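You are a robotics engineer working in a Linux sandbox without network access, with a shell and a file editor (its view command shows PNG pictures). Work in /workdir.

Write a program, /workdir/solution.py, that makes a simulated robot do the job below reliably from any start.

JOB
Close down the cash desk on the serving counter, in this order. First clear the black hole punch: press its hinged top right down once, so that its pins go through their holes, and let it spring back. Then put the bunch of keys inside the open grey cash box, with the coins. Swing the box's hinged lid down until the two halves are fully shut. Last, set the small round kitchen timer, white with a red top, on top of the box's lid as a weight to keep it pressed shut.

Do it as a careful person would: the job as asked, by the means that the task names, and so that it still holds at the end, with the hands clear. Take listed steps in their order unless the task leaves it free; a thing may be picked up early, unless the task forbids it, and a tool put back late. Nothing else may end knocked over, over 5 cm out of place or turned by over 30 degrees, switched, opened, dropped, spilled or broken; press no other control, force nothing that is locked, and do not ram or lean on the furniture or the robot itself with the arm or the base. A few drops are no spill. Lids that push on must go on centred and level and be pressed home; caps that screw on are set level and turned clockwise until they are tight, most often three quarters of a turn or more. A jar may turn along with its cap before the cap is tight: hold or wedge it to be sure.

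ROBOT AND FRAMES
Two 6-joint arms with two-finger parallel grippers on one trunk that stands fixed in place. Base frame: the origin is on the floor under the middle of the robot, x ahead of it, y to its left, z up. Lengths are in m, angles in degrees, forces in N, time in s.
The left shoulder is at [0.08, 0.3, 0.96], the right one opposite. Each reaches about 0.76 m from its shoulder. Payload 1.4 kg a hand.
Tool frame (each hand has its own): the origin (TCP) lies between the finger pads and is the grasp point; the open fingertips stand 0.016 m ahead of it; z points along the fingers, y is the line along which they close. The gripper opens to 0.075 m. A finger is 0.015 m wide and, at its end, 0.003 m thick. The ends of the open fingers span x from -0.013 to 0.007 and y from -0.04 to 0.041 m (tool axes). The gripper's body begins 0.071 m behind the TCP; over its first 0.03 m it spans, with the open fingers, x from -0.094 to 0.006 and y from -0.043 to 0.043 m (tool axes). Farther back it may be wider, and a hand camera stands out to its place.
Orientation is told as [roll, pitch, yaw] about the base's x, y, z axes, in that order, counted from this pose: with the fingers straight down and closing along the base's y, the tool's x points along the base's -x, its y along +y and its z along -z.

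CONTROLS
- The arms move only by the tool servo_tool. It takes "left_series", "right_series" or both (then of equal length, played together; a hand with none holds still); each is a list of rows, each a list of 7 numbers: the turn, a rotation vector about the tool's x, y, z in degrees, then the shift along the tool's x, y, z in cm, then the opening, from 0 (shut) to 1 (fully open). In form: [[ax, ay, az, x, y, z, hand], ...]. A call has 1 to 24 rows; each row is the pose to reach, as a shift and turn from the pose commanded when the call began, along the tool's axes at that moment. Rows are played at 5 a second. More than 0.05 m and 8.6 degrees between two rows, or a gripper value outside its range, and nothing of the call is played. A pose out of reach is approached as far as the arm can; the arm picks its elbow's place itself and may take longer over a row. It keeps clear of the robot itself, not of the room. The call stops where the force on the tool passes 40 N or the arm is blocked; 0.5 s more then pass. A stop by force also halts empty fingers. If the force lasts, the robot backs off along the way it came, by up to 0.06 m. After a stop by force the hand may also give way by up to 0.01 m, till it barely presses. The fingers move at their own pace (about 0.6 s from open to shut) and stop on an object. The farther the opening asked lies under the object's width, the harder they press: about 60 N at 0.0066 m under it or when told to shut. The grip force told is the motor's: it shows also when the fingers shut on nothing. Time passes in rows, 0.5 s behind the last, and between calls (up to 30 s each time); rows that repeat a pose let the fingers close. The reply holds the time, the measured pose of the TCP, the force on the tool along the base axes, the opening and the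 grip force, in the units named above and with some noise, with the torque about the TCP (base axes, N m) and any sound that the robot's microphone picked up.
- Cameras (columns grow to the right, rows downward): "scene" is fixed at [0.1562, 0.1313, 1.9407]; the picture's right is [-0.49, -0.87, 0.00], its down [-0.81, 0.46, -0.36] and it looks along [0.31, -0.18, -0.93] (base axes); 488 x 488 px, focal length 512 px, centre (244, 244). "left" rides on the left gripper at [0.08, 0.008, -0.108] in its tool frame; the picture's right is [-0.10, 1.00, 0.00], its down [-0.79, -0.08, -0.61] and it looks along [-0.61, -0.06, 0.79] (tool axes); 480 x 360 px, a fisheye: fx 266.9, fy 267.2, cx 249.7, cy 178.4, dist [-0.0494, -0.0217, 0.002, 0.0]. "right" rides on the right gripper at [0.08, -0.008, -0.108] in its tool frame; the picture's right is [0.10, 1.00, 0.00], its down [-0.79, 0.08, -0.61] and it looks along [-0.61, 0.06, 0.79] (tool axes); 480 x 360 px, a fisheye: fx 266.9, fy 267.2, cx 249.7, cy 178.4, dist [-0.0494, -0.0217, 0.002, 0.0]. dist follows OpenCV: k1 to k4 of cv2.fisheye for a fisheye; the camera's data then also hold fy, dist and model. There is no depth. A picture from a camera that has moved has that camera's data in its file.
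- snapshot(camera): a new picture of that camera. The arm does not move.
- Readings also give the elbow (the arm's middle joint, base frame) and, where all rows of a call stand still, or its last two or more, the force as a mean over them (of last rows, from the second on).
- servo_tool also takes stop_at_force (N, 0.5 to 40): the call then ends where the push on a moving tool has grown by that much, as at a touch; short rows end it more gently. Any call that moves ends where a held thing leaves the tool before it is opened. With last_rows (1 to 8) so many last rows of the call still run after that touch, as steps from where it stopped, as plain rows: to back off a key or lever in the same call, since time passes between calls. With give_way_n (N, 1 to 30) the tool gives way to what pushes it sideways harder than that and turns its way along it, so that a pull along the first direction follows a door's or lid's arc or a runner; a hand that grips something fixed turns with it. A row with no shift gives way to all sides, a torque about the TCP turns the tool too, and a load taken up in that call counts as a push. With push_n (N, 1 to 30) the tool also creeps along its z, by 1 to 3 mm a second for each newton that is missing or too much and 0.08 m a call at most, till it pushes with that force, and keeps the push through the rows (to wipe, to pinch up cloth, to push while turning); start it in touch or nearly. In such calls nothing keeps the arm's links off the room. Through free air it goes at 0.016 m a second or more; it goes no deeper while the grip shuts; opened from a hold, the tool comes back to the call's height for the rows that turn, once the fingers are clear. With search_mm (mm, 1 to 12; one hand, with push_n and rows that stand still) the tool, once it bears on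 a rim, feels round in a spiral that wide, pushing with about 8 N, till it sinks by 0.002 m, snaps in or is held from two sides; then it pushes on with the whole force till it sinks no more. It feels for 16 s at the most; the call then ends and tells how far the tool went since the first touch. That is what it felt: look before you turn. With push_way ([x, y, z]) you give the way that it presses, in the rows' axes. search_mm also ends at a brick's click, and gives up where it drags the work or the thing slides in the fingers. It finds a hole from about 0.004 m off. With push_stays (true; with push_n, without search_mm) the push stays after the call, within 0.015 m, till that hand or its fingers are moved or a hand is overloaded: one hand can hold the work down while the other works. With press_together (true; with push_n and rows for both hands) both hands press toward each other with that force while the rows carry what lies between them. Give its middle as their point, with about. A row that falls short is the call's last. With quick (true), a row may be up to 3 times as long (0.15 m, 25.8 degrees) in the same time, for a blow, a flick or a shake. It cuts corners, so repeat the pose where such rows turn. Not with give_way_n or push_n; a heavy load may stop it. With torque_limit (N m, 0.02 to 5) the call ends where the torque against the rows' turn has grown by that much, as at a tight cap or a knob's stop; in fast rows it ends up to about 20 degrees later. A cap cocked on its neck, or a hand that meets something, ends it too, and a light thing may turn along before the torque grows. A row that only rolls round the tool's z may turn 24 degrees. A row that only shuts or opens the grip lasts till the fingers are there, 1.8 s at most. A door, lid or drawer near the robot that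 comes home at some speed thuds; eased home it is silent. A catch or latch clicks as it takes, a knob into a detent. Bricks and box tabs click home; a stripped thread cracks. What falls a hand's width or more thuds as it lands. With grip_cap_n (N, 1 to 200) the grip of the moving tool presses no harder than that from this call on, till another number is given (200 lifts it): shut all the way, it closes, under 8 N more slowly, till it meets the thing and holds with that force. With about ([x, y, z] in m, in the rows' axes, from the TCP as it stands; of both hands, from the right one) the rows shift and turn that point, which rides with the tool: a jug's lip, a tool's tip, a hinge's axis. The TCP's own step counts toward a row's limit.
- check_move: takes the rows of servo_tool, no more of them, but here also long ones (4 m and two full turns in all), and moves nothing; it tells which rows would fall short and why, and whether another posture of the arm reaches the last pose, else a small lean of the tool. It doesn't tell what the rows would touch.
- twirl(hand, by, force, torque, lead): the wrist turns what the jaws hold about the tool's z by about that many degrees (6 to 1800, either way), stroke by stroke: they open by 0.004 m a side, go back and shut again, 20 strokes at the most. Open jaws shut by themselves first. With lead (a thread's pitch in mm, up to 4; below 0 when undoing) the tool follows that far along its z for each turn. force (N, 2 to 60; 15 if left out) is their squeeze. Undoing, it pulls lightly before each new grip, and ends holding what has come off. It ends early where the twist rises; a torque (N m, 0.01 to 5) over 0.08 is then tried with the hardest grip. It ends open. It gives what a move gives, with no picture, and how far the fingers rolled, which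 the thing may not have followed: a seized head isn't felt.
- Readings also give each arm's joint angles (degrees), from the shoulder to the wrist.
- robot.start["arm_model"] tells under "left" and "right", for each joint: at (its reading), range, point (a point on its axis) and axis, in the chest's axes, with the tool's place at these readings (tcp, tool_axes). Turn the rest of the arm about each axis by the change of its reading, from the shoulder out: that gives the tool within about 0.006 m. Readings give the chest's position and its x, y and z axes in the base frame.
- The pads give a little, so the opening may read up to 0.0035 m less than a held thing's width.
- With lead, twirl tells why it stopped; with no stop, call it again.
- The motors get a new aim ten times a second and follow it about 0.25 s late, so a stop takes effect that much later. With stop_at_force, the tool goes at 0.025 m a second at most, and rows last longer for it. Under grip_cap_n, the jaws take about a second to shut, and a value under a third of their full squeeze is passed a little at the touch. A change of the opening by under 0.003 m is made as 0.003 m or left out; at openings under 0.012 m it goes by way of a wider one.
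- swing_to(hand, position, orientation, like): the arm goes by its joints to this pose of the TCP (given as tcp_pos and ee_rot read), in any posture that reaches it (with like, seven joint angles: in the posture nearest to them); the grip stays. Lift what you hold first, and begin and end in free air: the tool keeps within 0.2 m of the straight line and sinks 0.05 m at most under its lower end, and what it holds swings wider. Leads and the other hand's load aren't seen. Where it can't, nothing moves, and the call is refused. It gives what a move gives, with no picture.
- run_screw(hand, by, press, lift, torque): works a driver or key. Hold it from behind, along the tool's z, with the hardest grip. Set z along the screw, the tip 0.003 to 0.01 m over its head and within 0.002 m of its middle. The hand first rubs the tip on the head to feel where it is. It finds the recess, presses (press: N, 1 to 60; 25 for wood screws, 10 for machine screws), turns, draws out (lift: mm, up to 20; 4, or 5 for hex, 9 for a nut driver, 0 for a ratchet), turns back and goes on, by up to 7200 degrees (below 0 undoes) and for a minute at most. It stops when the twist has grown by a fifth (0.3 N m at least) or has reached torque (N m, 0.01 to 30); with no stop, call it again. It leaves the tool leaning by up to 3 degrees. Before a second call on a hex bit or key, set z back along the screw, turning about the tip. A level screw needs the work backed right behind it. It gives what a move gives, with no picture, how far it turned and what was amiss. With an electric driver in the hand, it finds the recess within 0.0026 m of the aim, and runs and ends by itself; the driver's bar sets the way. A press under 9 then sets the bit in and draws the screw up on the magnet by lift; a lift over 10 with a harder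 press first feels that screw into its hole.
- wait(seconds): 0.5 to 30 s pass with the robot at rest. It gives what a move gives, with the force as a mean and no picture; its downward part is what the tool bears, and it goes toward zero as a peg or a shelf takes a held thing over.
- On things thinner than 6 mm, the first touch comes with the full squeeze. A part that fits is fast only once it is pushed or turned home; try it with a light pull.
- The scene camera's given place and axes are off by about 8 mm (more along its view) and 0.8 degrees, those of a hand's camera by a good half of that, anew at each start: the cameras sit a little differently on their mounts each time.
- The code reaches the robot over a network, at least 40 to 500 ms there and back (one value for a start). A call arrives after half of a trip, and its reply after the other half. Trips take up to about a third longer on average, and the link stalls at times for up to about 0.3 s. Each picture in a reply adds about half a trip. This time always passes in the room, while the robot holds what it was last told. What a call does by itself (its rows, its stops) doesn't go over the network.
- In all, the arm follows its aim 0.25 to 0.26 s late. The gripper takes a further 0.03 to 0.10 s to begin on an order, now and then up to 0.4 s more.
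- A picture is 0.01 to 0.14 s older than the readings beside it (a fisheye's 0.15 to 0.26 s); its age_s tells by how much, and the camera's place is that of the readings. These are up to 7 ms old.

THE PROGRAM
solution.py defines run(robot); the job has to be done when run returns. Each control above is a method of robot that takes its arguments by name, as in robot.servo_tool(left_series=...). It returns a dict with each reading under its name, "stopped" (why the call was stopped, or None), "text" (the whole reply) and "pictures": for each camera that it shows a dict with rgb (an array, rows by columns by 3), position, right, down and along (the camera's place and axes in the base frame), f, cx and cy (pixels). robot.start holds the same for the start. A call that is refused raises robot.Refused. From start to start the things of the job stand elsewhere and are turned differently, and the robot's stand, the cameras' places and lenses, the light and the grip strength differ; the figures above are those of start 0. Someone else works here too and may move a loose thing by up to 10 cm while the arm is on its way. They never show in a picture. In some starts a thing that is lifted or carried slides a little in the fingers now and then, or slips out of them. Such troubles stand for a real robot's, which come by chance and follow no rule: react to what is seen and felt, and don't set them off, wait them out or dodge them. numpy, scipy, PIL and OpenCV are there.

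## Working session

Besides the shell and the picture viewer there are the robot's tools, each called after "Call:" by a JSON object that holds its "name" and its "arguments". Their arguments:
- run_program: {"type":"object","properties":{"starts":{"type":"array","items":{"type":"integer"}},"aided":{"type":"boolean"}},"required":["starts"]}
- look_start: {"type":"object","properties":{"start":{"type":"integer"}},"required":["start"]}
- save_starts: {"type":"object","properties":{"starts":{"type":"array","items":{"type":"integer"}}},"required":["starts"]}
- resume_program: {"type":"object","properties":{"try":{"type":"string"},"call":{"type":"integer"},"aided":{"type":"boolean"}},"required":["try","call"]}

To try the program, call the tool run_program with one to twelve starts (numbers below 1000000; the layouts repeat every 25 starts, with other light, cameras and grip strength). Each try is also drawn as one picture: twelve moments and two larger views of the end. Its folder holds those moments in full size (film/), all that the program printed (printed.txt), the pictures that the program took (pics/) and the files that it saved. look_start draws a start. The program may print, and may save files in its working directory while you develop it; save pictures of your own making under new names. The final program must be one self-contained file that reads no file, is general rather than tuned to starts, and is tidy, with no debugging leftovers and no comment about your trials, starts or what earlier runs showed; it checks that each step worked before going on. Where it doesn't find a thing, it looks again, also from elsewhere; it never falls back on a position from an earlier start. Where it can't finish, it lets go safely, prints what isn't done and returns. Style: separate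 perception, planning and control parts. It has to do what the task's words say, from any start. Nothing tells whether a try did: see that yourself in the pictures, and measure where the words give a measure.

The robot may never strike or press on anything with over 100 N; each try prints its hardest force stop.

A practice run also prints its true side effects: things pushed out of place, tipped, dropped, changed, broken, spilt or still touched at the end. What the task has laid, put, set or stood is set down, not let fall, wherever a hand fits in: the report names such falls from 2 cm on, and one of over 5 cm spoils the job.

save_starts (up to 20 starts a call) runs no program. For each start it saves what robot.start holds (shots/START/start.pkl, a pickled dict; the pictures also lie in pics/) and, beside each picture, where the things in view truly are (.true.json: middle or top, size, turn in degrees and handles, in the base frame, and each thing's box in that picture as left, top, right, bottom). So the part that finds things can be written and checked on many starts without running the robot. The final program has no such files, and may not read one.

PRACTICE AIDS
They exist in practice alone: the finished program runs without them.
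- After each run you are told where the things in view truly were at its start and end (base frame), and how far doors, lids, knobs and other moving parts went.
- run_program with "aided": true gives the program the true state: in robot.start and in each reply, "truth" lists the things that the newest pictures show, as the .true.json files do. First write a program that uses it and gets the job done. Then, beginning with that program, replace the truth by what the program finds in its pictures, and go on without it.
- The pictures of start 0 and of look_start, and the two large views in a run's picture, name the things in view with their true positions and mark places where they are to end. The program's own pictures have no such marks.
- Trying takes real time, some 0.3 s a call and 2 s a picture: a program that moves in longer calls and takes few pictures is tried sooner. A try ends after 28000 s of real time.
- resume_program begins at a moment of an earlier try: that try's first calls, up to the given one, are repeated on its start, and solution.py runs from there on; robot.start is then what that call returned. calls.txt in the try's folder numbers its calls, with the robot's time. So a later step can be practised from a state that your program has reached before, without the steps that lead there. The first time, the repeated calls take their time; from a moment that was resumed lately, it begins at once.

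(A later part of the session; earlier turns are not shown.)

```bash
cd /workdir; cat src/c_vision.py src/d_find.py
```

```text
# ======================================================================================
# Perception
# ======================================================================================

class View:
    """A picture with its camera."""

    def __init__(self, picture):
        self.rgb = picture["rgb"]
        u, _, v = np.linalg.svd(np.array([picture["right"], picture["down"], picture["along"]], float).T)
        self.pose = Pose(np.array(picture["position"], float), u @ v)
        self.focal = np.array([picture["f"], picture.get("fy", picture["f"])])
        self.centre = np.array([picture["cx"], picture["cy"]]) - 0.5
        self.lens = np.array(picture["dist"]) if picture.get("model") == "fisheye" else None
        rows, cols = np.indices(self.rgb.shape[:2])
        self.blind = (self.lens is not None) & (np.hypot(cols - self.centre[0], rows - self.centre[1]) > self.focal[0])

    def _stretch(self, angle):
        k, s = self.lens, angle * angle
        return 1 + s * (k[0] + s * (k[1] + s * (k[2] + s * k[3])))

    def project(self, points):
        v = (points - self.pose.p) @ self.pose.R
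        if self.lens is None:
            return v[..., :2] / np.maximum(v[..., 2:], 1e-3) * self.focal + self.centre
        off = np.hypot(v[..., 0], v[..., 1]) + 1e-12
        angle = np.minimum(np.arctan2(off, v[..., 2]), 1.5)
        return v[..., :2] * (angle * self._stretch(angle) / off)[..., None] * self.focal + self.centre

    def rays(self, pixels):
        flat = (np.asarray(pixels, float) - self.centre) / self.focal
        if self.lens is None:
            return unit(np.concatenate([flat, np.ones_like(flat[..., :1])], -1)) @ self.pose.R.T
        angle = radius = np.linalg.norm(flat, axis=-1, keepdims=True)
        for _ in range(10):
            angle = np.minimum(radius / self._stretch(angle), 1.5)
        return np.concatenate([unit(flat) * np.sin(angle), np.cos(angle)], -1) @ self.pose.R.T

    def on_level(self, pixels, z):
        rays = self.rays(pixels)
        return self.pose.p + rays * (z - self.pose.p[2]) / np.minimum(rays[..., 2:], -1e-3)

    def sample(self, image, points, outside=0):
        """The image's values at a two-dimensional array of points."""
        pixels = self.project(points).astype(np.float32)
        return cv2.remap(image, pixels, None, cv2.INTER_LINEAR, borderValue=outside)

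    def sees(self, points):
        return self.sample(self.blind.astype(np.float32), points[None], 1)[0] < 0.01

    def cover(self, solids, pad):
        """Mark what lies behind these solids as not seen."""
        mask = np.zeros(self.blind.shape, np.uint8)
        for solid in solids:
            border = self.project(sample_line(solid.outline(self.pose.p), 0.003, closed=True)[0])
            cv2.fillPoly(mask, [border.round().astype(np.int32)], 1)
        self.blind |= cv2.dilate(mask, cv2.getStructuringElement(cv2.MORPH_ELLIPSE, (2 * pad + 1,) * 2)) > 0

    def cover_balls(self, centres, radii):
        corners = unit(RNG.normal(size=(60, 3)))
        self.cover([Solid(centre + radius * corners) for centre, radius in zip(centres, radii)], 2)

    def log_colours(self):
        return np.log(cv2.GaussianBlur(self.rgb.astype(np.float32), (0, 0), 0.8) + 25.0)


class EdgeMap:
    """How well each pixel passes for an edge of each direction, at several blurs.

    With `signed`, only edges count where the image falls toward the outside of a shape.
    """
    BINS = 24
    BLURS = (8.0, 4.0, 2.0, 1.0)

    def __init__(self, view, image, typical, signed=False):
        self.view = view
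        image = np.atleast_3d(image)
        gx, gy = (np.atleast_3d(cv2.Scharr(image, cv2.CV_32F, *d, scale=1 / 32)) for d in ((1, 0), (0, 1)))
        xx, xy, yy = (gx * gx).mean(2), (gx * gy).mean(2), (gy * gy).mean(2)
        size = np.sqrt(xx + yy)
        if signed:
            facing = np.arctan2(-gy.mean(2), -gx.mean(2))
        else:
            facing = 0.5 * np.arctan2(2 * xy, xx - yy)
        rows, cols = np.indices(size.shape, dtype=np.float32)
        dx, dy = 1.5 * np.cos(facing), 1.5 * np.sin(facing)
        beside = np.maximum(*(cv2.remap(size, cols + s * dx, rows + s * dy, cv2.INTER_LINEAR) for s in (1, -1)))
        crest = np.clip((size - beside) / (0.15 * size + 1e-6) + 0.5, 0, 1)
        strength = crest * size ** 2 / (size ** 2 + typical ** 2) * ~view.blind
        layers = []
        for k in range(self.BINS if signed else self.BINS // 2):
            agree = np.cos(facing - np.float32(2 * np.pi * k / self.BINS))
            layers.append(strength * (np.maximum(agree, 0) if signed else agree) ** 16)
        self.height, self.count = size.shape[0], len(layers)
        self.maps = {blur: np.vstack([cv2.GaussianBlur(layer, (0, 0), blur) for layer in layers]) * (0.6 + blur)
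                     for blur in self.BLURS}

    def response(self, poses, points, directions, blur=1.0):
        """The edge response at each model point, for each pose of a batch."""
        pixels = self.view.project(poses.apply(points))
        way = self.view.project(poses.apply(points + 0.001 * directions)) - pixels
        layer = np.round(np.arctan2(-way[..., 0], way[..., 1]) * self.BINS / (2 * np.pi)) % self.count
        inside = (pixels[..., 1] > 0) & (pixels[..., 1] < self.height - 1)
        pixels[..., 1] += layer * self.height
        return inside * cv2.remap(self.maps[blur], pixels.astype(np.float32), None, cv2.INTER_LINEAR)


def search(score, spread, blurs=EdgeMap.BLURS, count=500, prior=0.003):
    """The small correction that maximises score(batch, blur), by the cross-entropy method."""
    spread = np.asarray(spread, float)
    mean, shape = np.zeros(len(spread)), np.eye(len(spread))
    best = mean
    for blur in np.repeat(blurs, 4):
        batch = np.vstack([best, RNG.multivariate_normal(mean, shape, count)])
        value = score(batch * spread, blur) - prior * (batch ** 2).sum(1)
        elite = batch[np.argsort(-value)[:count // 12]]
        best, mean = elite[0], elite.mean(0)
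        shape = 1.6 * np.cov(elite.T) + 0.1 * shape
    return best * spread


def visible_edges(solids, creases, eye, spacing):
    """Points and directions along the outlines of the solids and along sharp creases."""
    loops = [solid.outline(eye) for solid in solids] + list(creases)
    points, directions = (np.vstack(part) for part in zip(*(sample_line(c, spacing, True) for c in loops)))
    seen = ~np.any([solid.hides(points, eye, -0.0012) for solid in solids], axis=0)
    return points[seen], directions[seen]


@dataclass
class Sighting:
    """Where a thing was seen, how well its edges matched (0 to 1) and which share of them was in view."""
    pose: Pose
    match: float = 0.0
    share: float = 0.0

    @property
    def merit(self):
        return self.match * min(1.0, self.share / 0.6) ** 0.5


def nudged(pose, pivot, change):
    """The pose turned about `pivot` by change[:3] (degrees) and shifted by change[3:]."""
    axes = from_rotvec(change[..., :3])
    return Pose(pivot + change[..., 3:] + axes @ (pose.p - pivot), axes @ pose.R)


def fit(edges, model, guess, spread, pivot=None, blurs=EdgeMap.BLURS, count=500, bonus=None):
    """Move the model (points, directions) from `guess` onto the picture's edges."""
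    pivot = guess.p if pivot is None else pivot

    def score(change, blur):
        poses = nudged(guess, pivot, change)
        return edges.response(poses, *model, blur).mean(1) + (bonus(poses) if bonus else 0.0)

    return judge(edges, model, nudged(guess, pivot, search(score, spread, blurs, count)))


def judge(edges, model, pose):
    seen = edges.view.sees(pose.apply(model[0]))
    response = edges.response(pose[None], *model)[0]
    return Sighting(pose, response[seen].sum() / max(seen.sum(), 1), seen.mean())


def seen_from(view, parts, pose, spacing):
    return visible_edges(*parts, pose.inverse().at(view.pose.p), spacing)


def colour_edges(view):
    return EdgeMap(view, view.log_colours(), 0.03)


def work_area(step):
    """A grid over the part of the counter that the arms can reach."""
    x, y = np.meshgrid(np.arange(0.34, 0.78, step), np.arange(-0.7, 0.6, step), indexing="ij")
    return np.stack([x, y, np.full(x.shape, COUNTER_Z)], -1)


def peaks(points, values, spacing, count):
    """Indices of the highest values whose points lie at least `spacing` from each other."""
    chosen, values = [], np.array(values, float)
    while len(chosen) < count and np.isfinite(values.max()):
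        chosen.append(values.argmax())
        values[np.linalg.norm(points - points[chosen[-1]], axis=-1) < spacing] = -np.inf
    return chosen


def sweep(edges, model, places, yaws, blur, count, spacing):
    """The best few upright poses of a model among all these places and turns."""
    scores = np.array([edges.response(standing(*places.T, yaw), *model, blur).mean(1) for yaw in yaws])
    return [standing(*places[i], yaws[scores[:, i].argmax()]) for i in peaks(places, scores.max(0), spacing, count)]


def flat_spread(shift, yaw):
    return [0.01, 0.01, yaw, shift, shift, 1e-5]


def find_box(view, edges, before=None):
    """Search a view from above for the box; gives its sighting and the lid's angle.

    A box that has been seen `before` may have had its lid moved since.
    """
    places = work_area(0.008).reshape(-1, 3)
    places = places[view.sees(places)]
    kinds = [(BOX_RIM, (LID_OPEN,))]
    if before is not None:
        kinds = [(BOX_RIM, (LID_OPEN, 95.0, 85.0, 75.0)), (lid_pose(0.0).apply(LID_RIM + 0.024 * UP), (0.0,))]
    found = []
    for top, angles in kinds:
        guesses = sweep(edges, sample_line(top, 0.025, True), places, np.arange(0, 180, 4.0), 2.0, 10, 0.025)
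        guesses += [guess @ standing(0, 0, 0, 180) for guess in guesses]
        if before is not None:
            guesses = [guess for guess in guesses if apart(guess, before)[1] < 90] + [upright(before, COUNTER_Z)]
        for guess in guesses:
            for angle in angles:
                model = seen_from(view, box_parts(angle), guess, 0.012)
                found.append((fit(edges, model, guess, flat_spread(0.005, 2.0), blurs=(2.0, 1.0), count=150), angle))
    best, angle = max(found, key=lambda f: f[0].merit)
    model = seen_from(view, box_parts(angle), best.pose, 0.006)
    return fit(edges, model, best.pose, [0.3, 0.3, 1.0, 0.005, 0.005, 0.01], blurs=(2.0, 1.0)), angle


def track_box(view, edges, guess, angle, spread, pivot=None, starts=1):
    """Fit the box near where it is believed to be."""
    rough = max((fit(edges, seen_from(view, box_parts(angle), guess, 0.008), guess, spread, pivot) for _ in range(starts)),
                key=lambda s: s.match * s.share)
    model = seen_from(view, box_parts(angle), rough.pose, 0.006)
    return fit(edges, model, rough.pose, np.minimum(spread, [1, 1, 1, 0.003, 0.003, 0.003]), pivot, (2.0, 1.0, 1.0))


def dark_edges(view):
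    return EdgeMap(view, -view.log_colours().mean(2), 0.06, signed=True)


def track_punch(view, guess):
    edges = dark_edges(view)
    rough = fit(edges, seen_from(view, punch_parts(), guess, 0.004), guess, flat_spread(0.008, 4.0))
    return fit(edges, seen_from(view, punch_parts(), rough.pose, 0.003), rough.pose, [0.3, 0.3, 2.0, 0.003, 0.003, 0.002], blurs=(2.0, 1.0))


def find_punch(view):
    """Search a view from above for the punch: dark all round its outline, and plain on top."""
    colours = view.log_colours()
    dark = dark_edges(view)
    places = work_area(0.008).reshape(-1, 3)
    places = places[view.sees(places)]
    foot = sample_line(rounded_rectangle(0.0525, 0.0575, 0.011, 0.02)[::-1], 0.015, True)
    top = PUNCH_PIVOT + np.array([(x, y, 0.008 - 0.45 * x) for x in np.linspace(-0.06, -0.01, 9)
                                  for y in np.linspace(-0.04, 0.04, 11)])
    found = []
    for pose in sweep(dark, foot, places, np.arange(-45, 45, 9.0), 4.0, 8, 0.06):
        model = seen_from(view, punch_parts(), pose, 0.005)
        sighting = fit(dark, model, pose, flat_spread(0.008, 6.0), blurs=(4.0, 2.0, 1.0), count=200)
        surface = view.sample(colours, sighting.pose.apply(top)[None])[0]
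        mottled = np.diff(np.percentile(surface.mean(1), [10, 90]))[0]
        tinted = np.median(surface[:, 0] - 2 * surface[:, 1] + surface[:, 2])
        found.append(replace(sighting, match=sighting.match - 0.5 * max(mottled - 0.3, 0) - 2 * max(tinted - 0.06, 0)))
    return max(found, key=lambda s: s.merit)


def redness(view):
    colours = view.log_colours()
    return colours[..., 0] - np.maximum(colours[..., 1], colours[..., 2]) - np.abs(colours[..., 1] - colours[..., 2])


def find_timer(view, level, depth_spread=1e-5):
    """Search for the timer's red cap, the timer standing at height `level`."""
    red = redness(view)
    edges = EdgeMap(view, red, 0.05, signed=True)
    mask = (red > 0.42) & (view.rgb[..., 0] > 60) & ~view.blind
    _, _, stats, centres = cv2.connectedComponentsWithStats(mask.astype(np.uint8))
    disc = np.vstack([circle(r, 0.057, 12) for r in (0.008, 0.016, 0.024)])
    found = [Sighting(standing(0, 0, level))]
    for index in 1 + np.argsort(-stats[1:, cv2.CC_STAT_AREA])[:8]:
        guess = standing(*view.on_level(centres[index], level + 0.055)[:2], level)
        if stats[index, cv2.CC_STAT_AREA] < 40 or not (0.3 < guess.p[0] < 0.85 and abs(guess.p[1]) < 0.75):
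            continue
        model = seen_from(view, ([TIMER_CAP], []), guess, 0.003)
        sighting = fit(edges, model, guess, [0.01, 0.01, 0.01, 0.012, 0.012, depth_spread], count=300)
        inside = sighting.pose.apply(disc)
        inside = inside[view.sees(inside)]
        filled = np.mean(view.sample(red, inside[None]) > 0.15) if len(inside) else 0.0
        found.append(replace(sighting, match=sighting.match * filled))
    return max(found, key=lambda s: s.merit)


def find_keys(view, edges, level, depth_spread=1e-5, near=None):
    """Search for the keys at height `level`: a small blue patch with three blades beside it."""
    colours = view.log_colours()
    blue = colours[..., 2] - 0.5 * (colours[..., 0] + colours[..., 1])
    grid = work_area(0.002) * [1, 1, 0] + level * UP
    plan = view.sample(blue, grid)
    plan = cv2.GaussianBlur(plan, (0, 0), 1.5) - cv2.medianBlur(np.uint8(np.clip(plan * 200 + 128, 0, 255)), 21) / 200 + 0.64
    plan[view.sample(view.blind.astype(np.float32), grid, 1) > 0] = -np.inf
    if near is not None:
        plan[np.linalg.norm(grid[..., :2] - near[0][:2], axis=-1) > near[1]] = -np.inf
    model = key_edges()
    beside = sample_line(circle(0.052, 0.0), 0.008, True)[0]
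    found = [Sighting(standing(0, 0, level))]
    for index in peaks(grid.reshape(-1, 3), plan.ravel(), 0.03, 6):
        spot = grid.reshape(-1, 3)[index]

        def blueness(poses):
            around = np.median(view.sample(blue, spot + beside[None]))
            return np.clip(view.sample(blue, poses.apply(KEY_BLUE)).mean(1) - around, 0, 0.3)

        yaws = np.arange(0, 360, 6.0)
        poses = Pose(spot - turn(2, yaws) @ KEY_BLUE.mean(0), turn(2, yaws))
        blurs = (4.0, 2.0, 1.0) if np.linalg.norm(spot - view.pose.p) < 0.001 * view.focal[0] else (2.0, 1.0, 1.0)
        rough = edges.response(poses, *model, blurs[0]).mean(1)
        for i in peaks(poses.R[:, 0], rough, 0.3, 3):
            sighting = fit(edges, model, poses[i], [0.01, 0.01, 6.0, 0.003, 0.003, depth_spread],
                           blurs=blurs, count=200, bonus=blueness)
            crossed = judge(edges, (model[0], np.cross(model[1], UP)), sighting.pose).match
            found.append(replace(sighting, match=sighting.match - crossed + 0.5 * blueness(sighting.pose[None])[0]))
    return max(found, key=lambda s: s.merit)


def find_mount(view, tool, width):
    """Where the hand's camera truly sits in the tool frame, from how it sees its fingers."""
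    spread = [0.2, 0.2, 0.2, 0.004, 0.004, 0.004]
    sighting = fit(colour_edges(view), finger_edges(width), tool, spread, count=800)
    log('mount', sighting.match)
    return (sighting.pose if sighting.match > 0.25 else tool).inverse() @ view.pose
```

```bash
cd /workdir; cat src/e_planning.py src/e_z_calibrate.py src/f_plans.py
```

```text
# ======================================================================================
# Planning
# ======================================================================================

SIDES = {"left": 1.0, "right": -1.0}
SHOULDER_OUT, UPPER_ARM, FOREARM, WRIST_LINK = 0.02, 0.26395, 0.25224, 0.074
ELBOW_OFFSET = 13.76
WRIST_IN_TOOL = np.array([-0.0425, 0.0, -0.1667])
JOINT_RANGE = np.array([[-100, 100], [-60, 118], [ELBOW_OFFSET + 12, 172], [-88, 88], [-88, 88], [-118, 118]])
JOINT_LEVERS = np.array([0.45, 0.4, 0.35, 0.25, 0.18, 0.1]) * np.pi / 180

# Balls that cover the hand behind its fingers: x, y, z in the tool frame and radius.
HAND_BALLS = np.array([(x, y, -0.085, 0.021) for x in (-0.08, -0.056, -0.032, -0.008) for y in (-0.03, 0.0, 0.03)]
                      + [(-0.0425, 0.0, z, 0.036) for z in (-0.115, -0.145)]
                      + [(x, 0.0, -0.125, 0.015) for x in (0.0, 0.02, 0.04, 0.06)]
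                      + [(0.09, y, -0.114, 0.022) for y in (-0.008, 0.008)])
ARM_RADII = np.array([0.04] * 7 + [0.037] * 2 + [0.035] * 2)


def finger_points(width):
    """Points along the fingers' edges, by finger (+y first), from the tips on."""
    corners = np.array([finger_corners(side, width) for side in (1, -1)])
    levels = [a + t * (b - a) for a, b in zip(corners.swapaxes(0, 1), corners.swapaxes(0, 1)[1:]) for t in (0, 1 / 3, 2 / 3)]
    return np.concatenate(levels + [corners[:, -1]], axis=1)


@dataclass
class Block:
    """An obstacle: a box with rounded upright edges, or only the wall round it."""
    pose: Pose
    half: tuple
    radius: float = 0.0
    hollow: bool = False
    doubt: float = 0.0

    def distance(self, points):
        x, y, z = np.moveaxis(np.abs((points - self.pose.p) @ self.pose.R) - self.half, -1, 0)
        across = corner_distance(x + self.radius, y + self.radius) - self.radius
        return corner_distance(np.abs(across + 0.003) - 0.003 if self.hollow else across, z) - self.doubt


def corner_distance(a, b):
    return np.hypot(np.maximum(a, 0), np.maximum(b, 0)) + np.minimum(np.maximum(a, b), 0)


def slab(xs, ys, zs):
    bounds = np.array([xs, ys, zs], float)
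    return Block(Pose(bounds.mean(1), np.eye(3)), np.diff(bounds)[:, 0] / 2)


def upright_block(pose, half, height, radius=0.011, hollow=False):
    return Block(pose @ standing(0, 0, height / 2), (*half, height / 2), radius, hollow)


class ArmModel:
    """An arm's kinematics and body, with what is known of the error of its readings."""

    def __init__(self, hand, joint_error=np.zeros(6), shift=np.zeros(3)):
        self.hand = hand
        self.joint_error = joint_error
        self.base = np.array([0.06, 0.3 * SIDES[hand], 0.96]) + shift

    def true(self, read):
        return self.pose(ArmModel(self.hand).joints(read))

    def read(self, true):
        return ArmModel(self.hand).pose(self.joints(true))

    def bearing(self, point):
        return np.degrees(np.arctan2(point[..., 1] - self.base[1], point[..., 0] - self.base[0]))

    def joints(self, pose):
        wrist = pose.at(WRIST_IN_TOOL)
        pan = self.bearing(wrist)
        m = turn(2, -pan) @ pose.R @ FINGERS_DOWN
        pitch = np.arctan2(m[..., 0, 2], m[..., 2, 2]) + np.pi
        out = np.linalg.norm((wrist - self.base)[..., :2], axis=-1) - SHOULDER_OUT - WRIST_LINK * np.sin(pitch)
        up = wrist[..., 2] - self.base[2] - WRIST_LINK * np.cos(pitch)
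        bend = np.arccos(np.clip((out ** 2 + up ** 2 - UPPER_ARM ** 2 - FOREARM ** 2) / (2 * UPPER_ARM * FOREARM), -1, 1))
        lift = np.arctan2(out, up) - np.arctan2(FOREARM * np.sin(bend), UPPER_ARM + FOREARM * np.cos(bend))
        elbow = bend + np.radians(ELBOW_OFFSET)
        return np.degrees(np.stack([np.radians(pan), lift, elbow, pitch - lift - elbow, np.arcsin(np.clip(-m[..., 1, 2], -1, 1)),
                                    np.arctan2(m[..., 1, 0], m[..., 1, 1])], -1)) - self.joint_error

    def slack(self, pose):
        """By how many degrees the joints stay inside their ranges; below zero out of reach."""
        joints = self.joints(pose)
        return np.minimum(joints - JOINT_RANGE[:, 0], JOINT_RANGE[:, 1] - joints).min(-1)

    def _links(self, joints):
        pan, lift, elbow, pitch, yaw, roll = np.moveaxis(joints + self.joint_error, -1, 0)
        upper, fore, last = (turn(2, pan) @ turn(1, a) for a in (lift, lift + elbow - ELBOW_OFFSET, lift + elbow + pitch))
        middle = self.base + SHOULDER_OUT * turn(2, pan)[..., 0] + UPPER_ARM * upper[..., 2]
        wrist = middle + FOREARM * fore[..., 2] + WRIST_LINK * last[..., 2]
        axes = last @ FINGERS_DOWN @ turn(0, yaw) @ turn(2, roll) @ FINGERS_DOWN
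        balls = [middle + t * FOREARM * fore[..., 2] for t in np.linspace(0, 1, 7)]
        balls += [wrist - t * last[..., 2] for t in (0.037, 0.0)] + [wrist - t * last[..., 0] for t in (0.03, 0.06)]
        return Pose(wrist - axes @ WRIST_IN_TOOL, axes), np.stack(balls, -2)

    def pose(self, joints):
        return self._links(joints)[0]

    def balls(self, pose):
        """Centres and radii of balls that cover forearm and hand, less the fingers."""
        centres = np.concatenate([pose.apply(HAND_BALLS[:, :3]), self._links(self.joints(pose))[1]], -2)
        return centres, np.r_[HAND_BALLS[:, 3], ARM_RADII]

    def clearance(self, pose, width, blocks, touchable=(), load=None):
        """The least gap between arm and obstacles. The fingers and their load may meet what is `touchable`."""
        body, radii = self.balls(pose)
        ends = finger_points(width).reshape(-1, 3)
        ends = pose.apply(ends if load is None else np.vstack([ends, load]))
        gaps = [(block.distance(body) - radii).min(-1) for block in (*blocks, *touchable)]
        return np.min(gaps + [block.distance(ends).min(-1) for block in blocks], axis=0)


@dataclass
class Desk:
    """Where the things of the job are believed to be. All that lies behind them counts as taken."""
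    box: Pose = None
    lid: float = LID_OPEN
    punch: Pose = None
    timer: Pose = None
    keys: Pose = None
    back: float = 0.5
    doubt: float = 0.0

    def extend(self):
        """Move the back of the free room behind every thing that has been seen."""
        shapes = ((self.box, np.vstack([part.points for part in box_parts(self.lid)[0]])), (self.punch, PUNCH_BASE.points),
                  (self.timer, TIMER.points), (self.keys, circle(0.04, 0.0)))
        self.back = max([self.back] + [pose.apply(points)[:, 0].max() + 0.03 for pose, points in shapes if pose is not None])

    def lid_block(self, angle):
        return upright_block(self.box @ lid_pose(angle), BOX_HALF, LID_THICK)

    def _named(self):
        lid = self.box @ lid_pose(self.lid)
        blocks = {
            "counter": slab((0.0, 2), (-2, 2), (0, COUNTER_Z)),
            "back": slab((self.back, 2), (-2, 2), (0, 2)),
            "robot": slab((-1, 0.14), (-0.1, 0.1), (0, 2)),
            "walls": upright_block(self.box, BOX_HALF, BOX_RIM_Z, hollow=True),
            "lid": self.lid_block(self.lid),
            "handle": upright_block(lid, HANDLE_HALF, LID_THICK + 0.011, 0.004),
        }
        if self.punch is not None:
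            blocks["punch"] = upright_block(self.punch, (0.051, 0.0545), 0.074)
        if self.timer is not None:
            blocks["timer"] = upright_block(self.timer, (TIMER_RADIUS,) * 2, TIMER_HEIGHT, TIMER_RADIUS)
        return blocks

    def blocks(self, *without):
        return [block for name, block in self._named().items() if name not in without]

    def in_transit(self):
        """Obstacles on a long way: there the hand also keeps above small things, wherever they are."""
        return [replace(block, doubt=self.doubt) for block in self.blocks()] + [slab((0.0, 2), (-2, 2), (0, COUNTER_Z + 0.055))]

    def only(self, *names):
        return [block for name, block in self._named().items() if name in names]


def joint_path(corners, count):
    """`count` joint vectors along each leg between the corners (batch, corner, joint)."""
    t = np.linspace(0, 1, count + 1)[1:, None]
    legs = corners[..., :-1, None, :] + t * np.diff(corners, axis=-2)[..., None, :]
    return legs.reshape(*corners.shape[:-2], -1, 6)


def plan_route(arm, start, goal, width, blocks, load=None, wanted=0.03):
    """Joint corners of a way through free air, or None. Near its ends it may be as tight as they are."""
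    ends = stack([start, goal])
    first, last = arm.joints(ends)
    gap_first, gap_last = arm.clearance(ends, width, blocks, load=load)

    def shortfall(corners):
        poses = arm.pose(joint_path(corners, 20))
        allowed = np.minimum(gap_first + 0.25 * np.linalg.norm(poses.p - start.p, axis=-1),
                             gap_last + 0.25 * np.linalg.norm(poses.p - goal.p, axis=-1))
        return (np.minimum(allowed - 0.003, wanted) - arm.clearance(poses, width, blocks, load=load)).max(-1)

    direct = np.array([first, last])
    if shortfall(direct) <= 0:
        return direct
    for vias in (1, 2, 2, 3, 3):
        count = 1500
        share = np.sort(RNG.uniform(-0.1, 1.1, (count, vias, 1)), axis=1).clip(0, 1)
        middle = first + share * (last - first) + RNG.normal(size=(count, vias, 6)) * [12, 14, 14, 20, 15, 20] * RNG.uniform(0.3, 1.5, (count, 1, 1))
        middle = (middle + [0, -8, -4, 0, 0, 0]).clip(JOINT_RANGE[:, 0] + 3, JOINT_RANGE[:, 1] - 3)
        corners = np.concatenate([np.tile(first, (count, 1, 1)), middle, np.tile(last, (count, 1, 1))], axis=1)
        corners = corners[arm.clearance(arm.pose(middle), width, blocks, load=load).min(1) > wanted]
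        corners = corners[np.argsort(np.linalg.norm(np.diff(corners, axis=1) * JOINT_LEVERS, axis=-1).sum(1))]
        for batch in np.array_split(corners, 1 + len(corners) // 40):
            free = np.flatnonzero(shortfall(batch) <= 0) if len(batch) else []
            if len(free):
                return batch[free[0]]
    return None


def calibrate(looks, box):
    """Each arm's errors and the box's true place, from looks (hand, joint readings, tool pose in the box's frame)."""
    usual = np.array([1.0, 2.0, 2.0, 3.5, 2.0, 2.5, 0.008, 0.008, 0.006])

    def unpack(x):
        errors = x[3:].reshape(2, 9) * usual
        models = {hand: ArmModel(hand, e[:6], e[6:]) for hand, e in zip(SIDES, errors)}
        return models, standing(*(box.p[:2] + 0.015 * x[:2]), COUNTER_Z, box.yaw + x[2])

    def misfit(x):
        models, place = unpack(x)
        pairs = [(models[hand].pose(joints), place @ tool) for hand, joints, tool in looks]
        return np.concatenate([x] + [np.r_[(a.p - b.p) / 0.003, to_rotvec(a.R @ b.R.T) / 0.6] for a, b in pairs])

    solution = least_squares(misfit, np.zeros(21), loss="soft_l1", f_scale=2.0)
    return *unpack(solution.x), np.abs(solution.fun[21:]).max()


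KEY_OPENING = 0.066
KEY_RELEASE = 0.057
TIMER_BESIDE = 0.045
LID_BITE = 0.016
# Frames on the lid's free edges: x along the edge, y inward, z out of the lid's top.
LID_EDGES = ([standing(side * BOX_HALF[0], v, 0, 90 * side) for side in (1, -1) for v in (-0.058, -0.03)]
             + [standing(u, -BOX_HALF[1], 0) for u in (-0.095, -0.055, 0.055, 0.095)])


@dataclass
class Plan:
    """Tool poses for one hand, from the approach on, and what they cost (infinite: no plan)."""
    hand: str = None
    poses: Pose = None
    cost: float = np.inf


def cheapest(plans):
    return min(plans, key=lambda plan: plan.cost, default=Plan())


def shortage(value, ample, tight, least):
    """A cost that is 0 from `ample` on, has risen to 4 at `tight` and is infinite below `least`."""
    return np.where(value < least, np.inf, 4 * (np.maximum(ample - value, 0) / (ample - tight)) ** 2)


def path_costs(arm, paths, cost, width, blocks, touchable=(), load=None, gap=0.005, only_best=False):
    """Add to the cost of each path (candidate, pose) what it lacks in reach and in room."""
    bound = cost + shortage(arm.slack(paths).min(1), 7.0, 1.0, 0.5)
    order = np.argsort(bound)[:np.isfinite(bound).sum()]
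    total = np.full(len(bound), np.inf)
    for first in range(0, len(order), 200):
        part = order[first:first + 200]
        if only_best and bound[part[0]] >= total.min():
            break
        room = arm.clearance(paths[part], width, blocks, touchable, load).min(1)
        total[part] = bound[part] + shortage(room, gap + 0.015, gap, gap - 0.007)
    return total


def best_path(arm, paths, *arguments, **options):
    cost = path_costs(arm, paths, *arguments, only_best=True, **options)
    return Plan(arm.hand, paths[cost.argmin()], cost.min())


def with_sequel(plans, sequel):
    """The plan that is cheapest together with what has to follow it."""
    best = Plan()
    for plan in sorted(plans, key=lambda plan: plan.cost):
        if plan.cost < best.cost:
            best = cheapest([best, replace(plan, cost=plan.cost + sequel(plan).cost)])
    return best


def resting_on(pose, points, level):
    """The poses moved up or down till the lowest of these tool points is at `level`."""
    return pose.shifted((level - pose.apply(points)[..., 2].min(-1))[..., None] * UP)


def share_in_view(desk, poses, points):
    """Which share of the points a hand's camera sees below its fingers and past the lid."""
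    x, y, z = np.moveaxis(poses.inverse().apply(points) - CAMERA_IN_TOOL, -1, 0)
    lid = (desk.box @ lid_pose(desk.lid) @ standing(0, 0, 0.004)).inverse()
    eye, ends = lid.apply(poses.at(CAMERA_IN_TOOL))[:, None], lid.apply(points)
    crossing = ends + (eye - ends) * ends[:, 2:] / (ends[:, 2:] - eye[..., 2:])
    hidden = (eye[..., 2] * ends[:, 2] < 0) & np.all(np.abs(crossing[..., :2]) < BOX_HALF + 0.005, axis=-1)
    return np.mean((x < 0) & (-x < 0.75 * z) & (np.abs(y) < z) & ~hidden, axis=1)


def plan_views(arm, desk, points, distances, count):
    """Poses, unlike each other, from which the hand's camera sees these points."""
    tries, middle = 30000, points.mean(0)
    axes = pointing(arm.bearing(middle) + RNG.uniform(-75, 75, tries), RNG.uniform(0, 65, tries), RNG.uniform(-100, 100, tries))
    ahead = RNG.uniform([-0.04, -0.1, distances[0]], [0.04, 0.1, distances[1]], (tries, 3))
    poses = Pose(middle - (axes @ ahead[..., None])[..., 0], axes)
    poses = poses[arm.slack(poses) > 3]
    share = share_in_view(desk, poses, points)
    cost = shortage(share, 0.95, 0.65, share.max() - 0.25) + (np.abs(arm.joints(poses)[:, 4:]).sum(1) / 110) ** 2
    cost = path_costs(arm, poses[:, None], cost, FULL_OPENING, desk.in_transit(), gap=0.025)
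    joints, chosen, novelty = arm.joints(poses), [], 0.0
    while len(chosen) < count and np.isfinite(cost.min()):
        chosen.append(np.argmin(cost - novelty))
        novelty = np.linalg.norm(joints[:, None] - joints[chosen], axis=-1).min(1).clip(0, 70) / 20
        cost[chosen[-1]] = np.inf
    return [poses[i] for i in chosen]


def plan_press(arm, desk, point, stroke, *pressed):
    """Shut fingers that look at `point`, touch it and push it by `stroke`."""
    swing, tilt, roll = combinations(np.arange(-40, 41, 10.0), np.arange(0, 61, 3.0), np.arange(-90, 91, 30.0))
    axes = pointing(arm.bearing(point) + swing, tilt, roll)
    touch = resting_on(Pose(point - axes @ TIP, axes), finger_points(0.0).reshape(-1, 3), point[2])
    paths = stack([touch.backed(0.04).shifted(0.01 * UP), touch.shifted(0.015 * UP), touch, touch.shifted(stroke)], 1)
    cost = tilt / 15 + (swing / 25) ** 2 + np.abs(roll) / 30
    return best_path(arm, paths, cost, 0.0, desk.blocks(*pressed), desk.only(*pressed))


def plan_punch_press(arm, desk):
    button = desk.punch.at(PUNCH_BUTTON)
    return plan_press(arm, desk, button, (desk.punch @ lever_pose(PUNCH_STROKE)).at(PUNCH_BUTTON) - button, "punch")


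def plan_lid_press(arm, desk):
    spots = (desk.box @ lid_pose(0.0)).apply(np.array([(u, -0.05, LID_THICK) for u in (0.0, -0.04, 0.04)]))
    plans = [plan_press(arm, desk, spot, -0.002 * UP, "lid", "walls") for spot in spots]
    return cheapest(replace(plan, cost=plan.cost + extra) for plan, extra in zip(plans, (0, 1, 1)))


def plan_key_drop(arm, desk, keys_in_tool):
    """Lower the held keys onto the floor of the box, about as level as they lay."""
    u, v, heading, pitch, lean, slant = combinations(
        np.arange(-0.066, 0.07, 0.022), np.arange(-0.024, 0.025, 0.016), np.arange(-180, 180, 12.0),
        (-12, 0, 12), (-8, 0, 8), (0.0, 0.7))
    axes = turn(2, heading) @ keys_in_tool.R.T @ turn(1, pitch) @ turn(0, lean)
    load = keys_in_tool.apply(KEY_OUTLINE)
    down = Pose(desk.box.apply(np.c_[u, v, 0 * u]) - axes @ keys_in_tool.p, axes)
    down = resting_on(down, load, desk.box.p[2] + COIN_TOP_Z + 0.002)
    way = UP - slant[:, None] * axes[..., 2] * [1, 1, 0] / np.maximum(np.abs(axes[:, 2, 2:]), 0.5)
    paths = stack([down.shifted(height * way) for height in (0.07, 0.035, 0.0)], 1)
    cost = (u / 0.08) ** 2 + (v / 0.05) ** 2 + (pitch / 12) ** 2 + (lean / 8) ** 2
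    return best_path(arm, paths, cost, KEY_RELEASE, desk.blocks("counter"), desk.only("counter"), load)


def plan_key_grasp(arm, desk):
    """Fingertips on the counter, either side of the keys' heads, such that the hand fits the box too."""
    twist, flip, lean = combinations(np.arange(-40, 41, 10.0), (0, 180), (-8, -4, -2, 0, 2, 4, 8))
    plans = []
    for tilt in np.arange(-40, 51, 5.0):
        axes = pointing(desk.keys.yaw + twist + flip, tilt + 0 * twist, lean=lean)
        grasp = Pose(desk.keys.at(KEY_HEADS) - axes @ TIP, axes)
        grasp = resting_on(grasp, finger_points(KEY_HEADS_WIDTH)[:, :4].reshape(-1, 3), desk.keys.p[2])
        cost = (twist / 18) ** 2 + abs(tilt - 10) / 25 + (lean / 2.5) ** 2
        paths = stack([grasp.backed(0.06), grasp.backed(0.03), grasp], 1)
        plans.append(best_path(arm, paths, cost, KEY_OPENING, desk.blocks("counter"), desk.only("counter")))
    return with_sequel(plans, lambda plan: plan_key_drop(arm, desk, plan.poses[-1].inverse() @ desk.keys))


def plan_timer_drop(arm, desk, timer_in_tool):
    """Stand the held timer on the shut lid, beside the handle, and draw the fingers back."""
    u, v, heading = combinations(np.arange(-0.07, 0.071, 0.01), (-TIMER_BESIDE, TIMER_BESIDE), np.arange(-180, 180, 7.5))
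    spots = (desk.box @ lid_pose(0.0)).apply(np.c_[u, v, np.full(len(u), LID_THICK)])
    down = Pose(spots, turn(2, heading)) @ timer_in_tool.inverse()
    paths = stack([down.shifted(0.03 * UP), down, down.backed(0.04), down.backed(0.075)], 1)
    return best_path(arm, paths, (u / 0.025) ** 2, FULL_OPENING, desk.blocks("lid", "walls", "timer"), desk.only("lid", "walls"))


def plan_timer_grasp(arm, desk):
    """A grasp round the timer's steel base with which it can also be stood on the lid."""
    swing = np.arange(-72, 73, 4.0)
    plans = []
    for tilt, height in zip(*combinations(np.arange(15, 56, 2.5), (0.025, 0.03, 0.035))):
        axes = pointing(arm.bearing(desk.timer.p) + swing, tilt + 0 * swing)
        grasp = Pose(np.tile(desk.timer.p + height * UP, (len(swing), 1)), axes)
        paths = stack([grasp.backed(0.075), grasp.backed(0.04), grasp, grasp.shifted(0.015 * UP)], 1)
        cost = (swing / 50) ** 2 + tilt / 60 + ((height - 0.025) / 0.008) ** 2
        plans.append(best_path(arm, paths, cost, FULL_OPENING, desk.blocks("counter", "timer"), desk.only("counter", "timer")))
    return with_sequel(plans, lambda plan: plan_timer_drop(arm, desk, plan.poses[2].inverse() @ desk.timer))


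def lid_forks(edge, axes, pushing):
    """Tool poses with the open fingers round this edge of the lid, and the play that they leave it.

    `pushing` runs from 1 (the upper finger lies on the lid) to 0 (the lid lies on the lower one).
    """
    local = finger_points(FULL_OPENING) @ (axes.swapaxes(1, 2) @ edge.R)[:, None]
    order = np.argsort(local[:, :, :4, 2].mean(2), axis=1)
    lower, upper = (local[np.arange(len(local)), order[:, i]] for i in (0, 1))
    inward = LID_BITE - np.minimum(lower[:, :4, 1].mean(1), upper[:, :4, 1].mean(1) + 0.03 * (pushing == 0))
    roof = np.where(upper[..., 1] + inward[:, None] > -0.004, upper[..., 2], 1).min(1)
    floor = np.where(lower[..., 1] + inward[:, None] > -0.004, lower[..., 2], -1).max(1)
    play = roof - floor - LID_THICK
    rise = -floor - pushing * np.minimum(play, 0.06)
    return Pose(edge.apply(np.c_[0 * rise, inward, rise]), axes), play


def plan_lid_lead(arm, desk, edge, last):
    """Fork one edge of the lid, lead it down to the angle `last` and slide out from under it."""
    swing, tilt, roll = combinations(np.arange(-75, 76, 12.5), np.arange(20, 96, 12.5), np.arange(-120, 121, 15.0))
    axes = pointing(arm.bearing(desk.box.p) + swing, tilt, roll)
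    angles = np.linspace(desk.lid, last, 2 + int(abs(desk.lid - last) / 7.5))
    layers, total = [], 0.0
    for angle in angles:
        frame = desk.box @ lid_pose(angle) @ edge
        poses, play = lid_forks(frame, axes, np.clip((angle - 50) / 25, 0, 1) if layers else 0.5)
        outside = poses.shifted(-0.035 * unit(frame.R[:, 1] * [1, 1, 0]))
        paths = stack([poses.backed(0.06)] * (not layers) + [poses] + [outside, outside.backed(0.03)] * int(angle == last), 1)
        cost = path_costs(arm, paths, shortage(play, 0.03, 0.014, 0.012), FULL_OPENING, desk.blocks("lid", "handle"),
                          [desk.lid_block(angle)], gap=0.008)
        usable = np.isfinite(cost)
        if not usable.any():
            return Plan()
        joints, came_from = arm.joints(poses[usable]), np.zeros(usable.sum(), int)
        if layers:
            steps = np.linalg.norm(joints[:, None] - layers[-1][1], axis=-1)
            ways = total + np.where(steps < 40, (steps / 20) ** 2, np.inf)
            came_from, total = ways.argmin(1), ways.min(1)
        total = total + cost[usable]
        layers.append((paths[usable], joints, came_from))
    chain, index = [], total.argmin()
    for paths, _, came_from in layers[::-1]:
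        chain, index = list(paths[index]) + chain, came_from[index]
    return Plan(arm.hand, stack(chain), total.min())


def plan_lid_swing(arm, desk):
    """The best way to ease the lid down; the farther it is led, the better."""
    best = Plan()
    for last, extra in ((11.0, 0.0), (16.0, 6.0), (28.0, 25.0), (50.0, 60.0)):
        if extra < best.cost:
            plan = cheapest(plan_lid_lead(arm, desk, edge, last) for edge in LID_EDGES)
            best = cheapest([best, replace(plan, cost=plan.cost + extra)])
    return best
```

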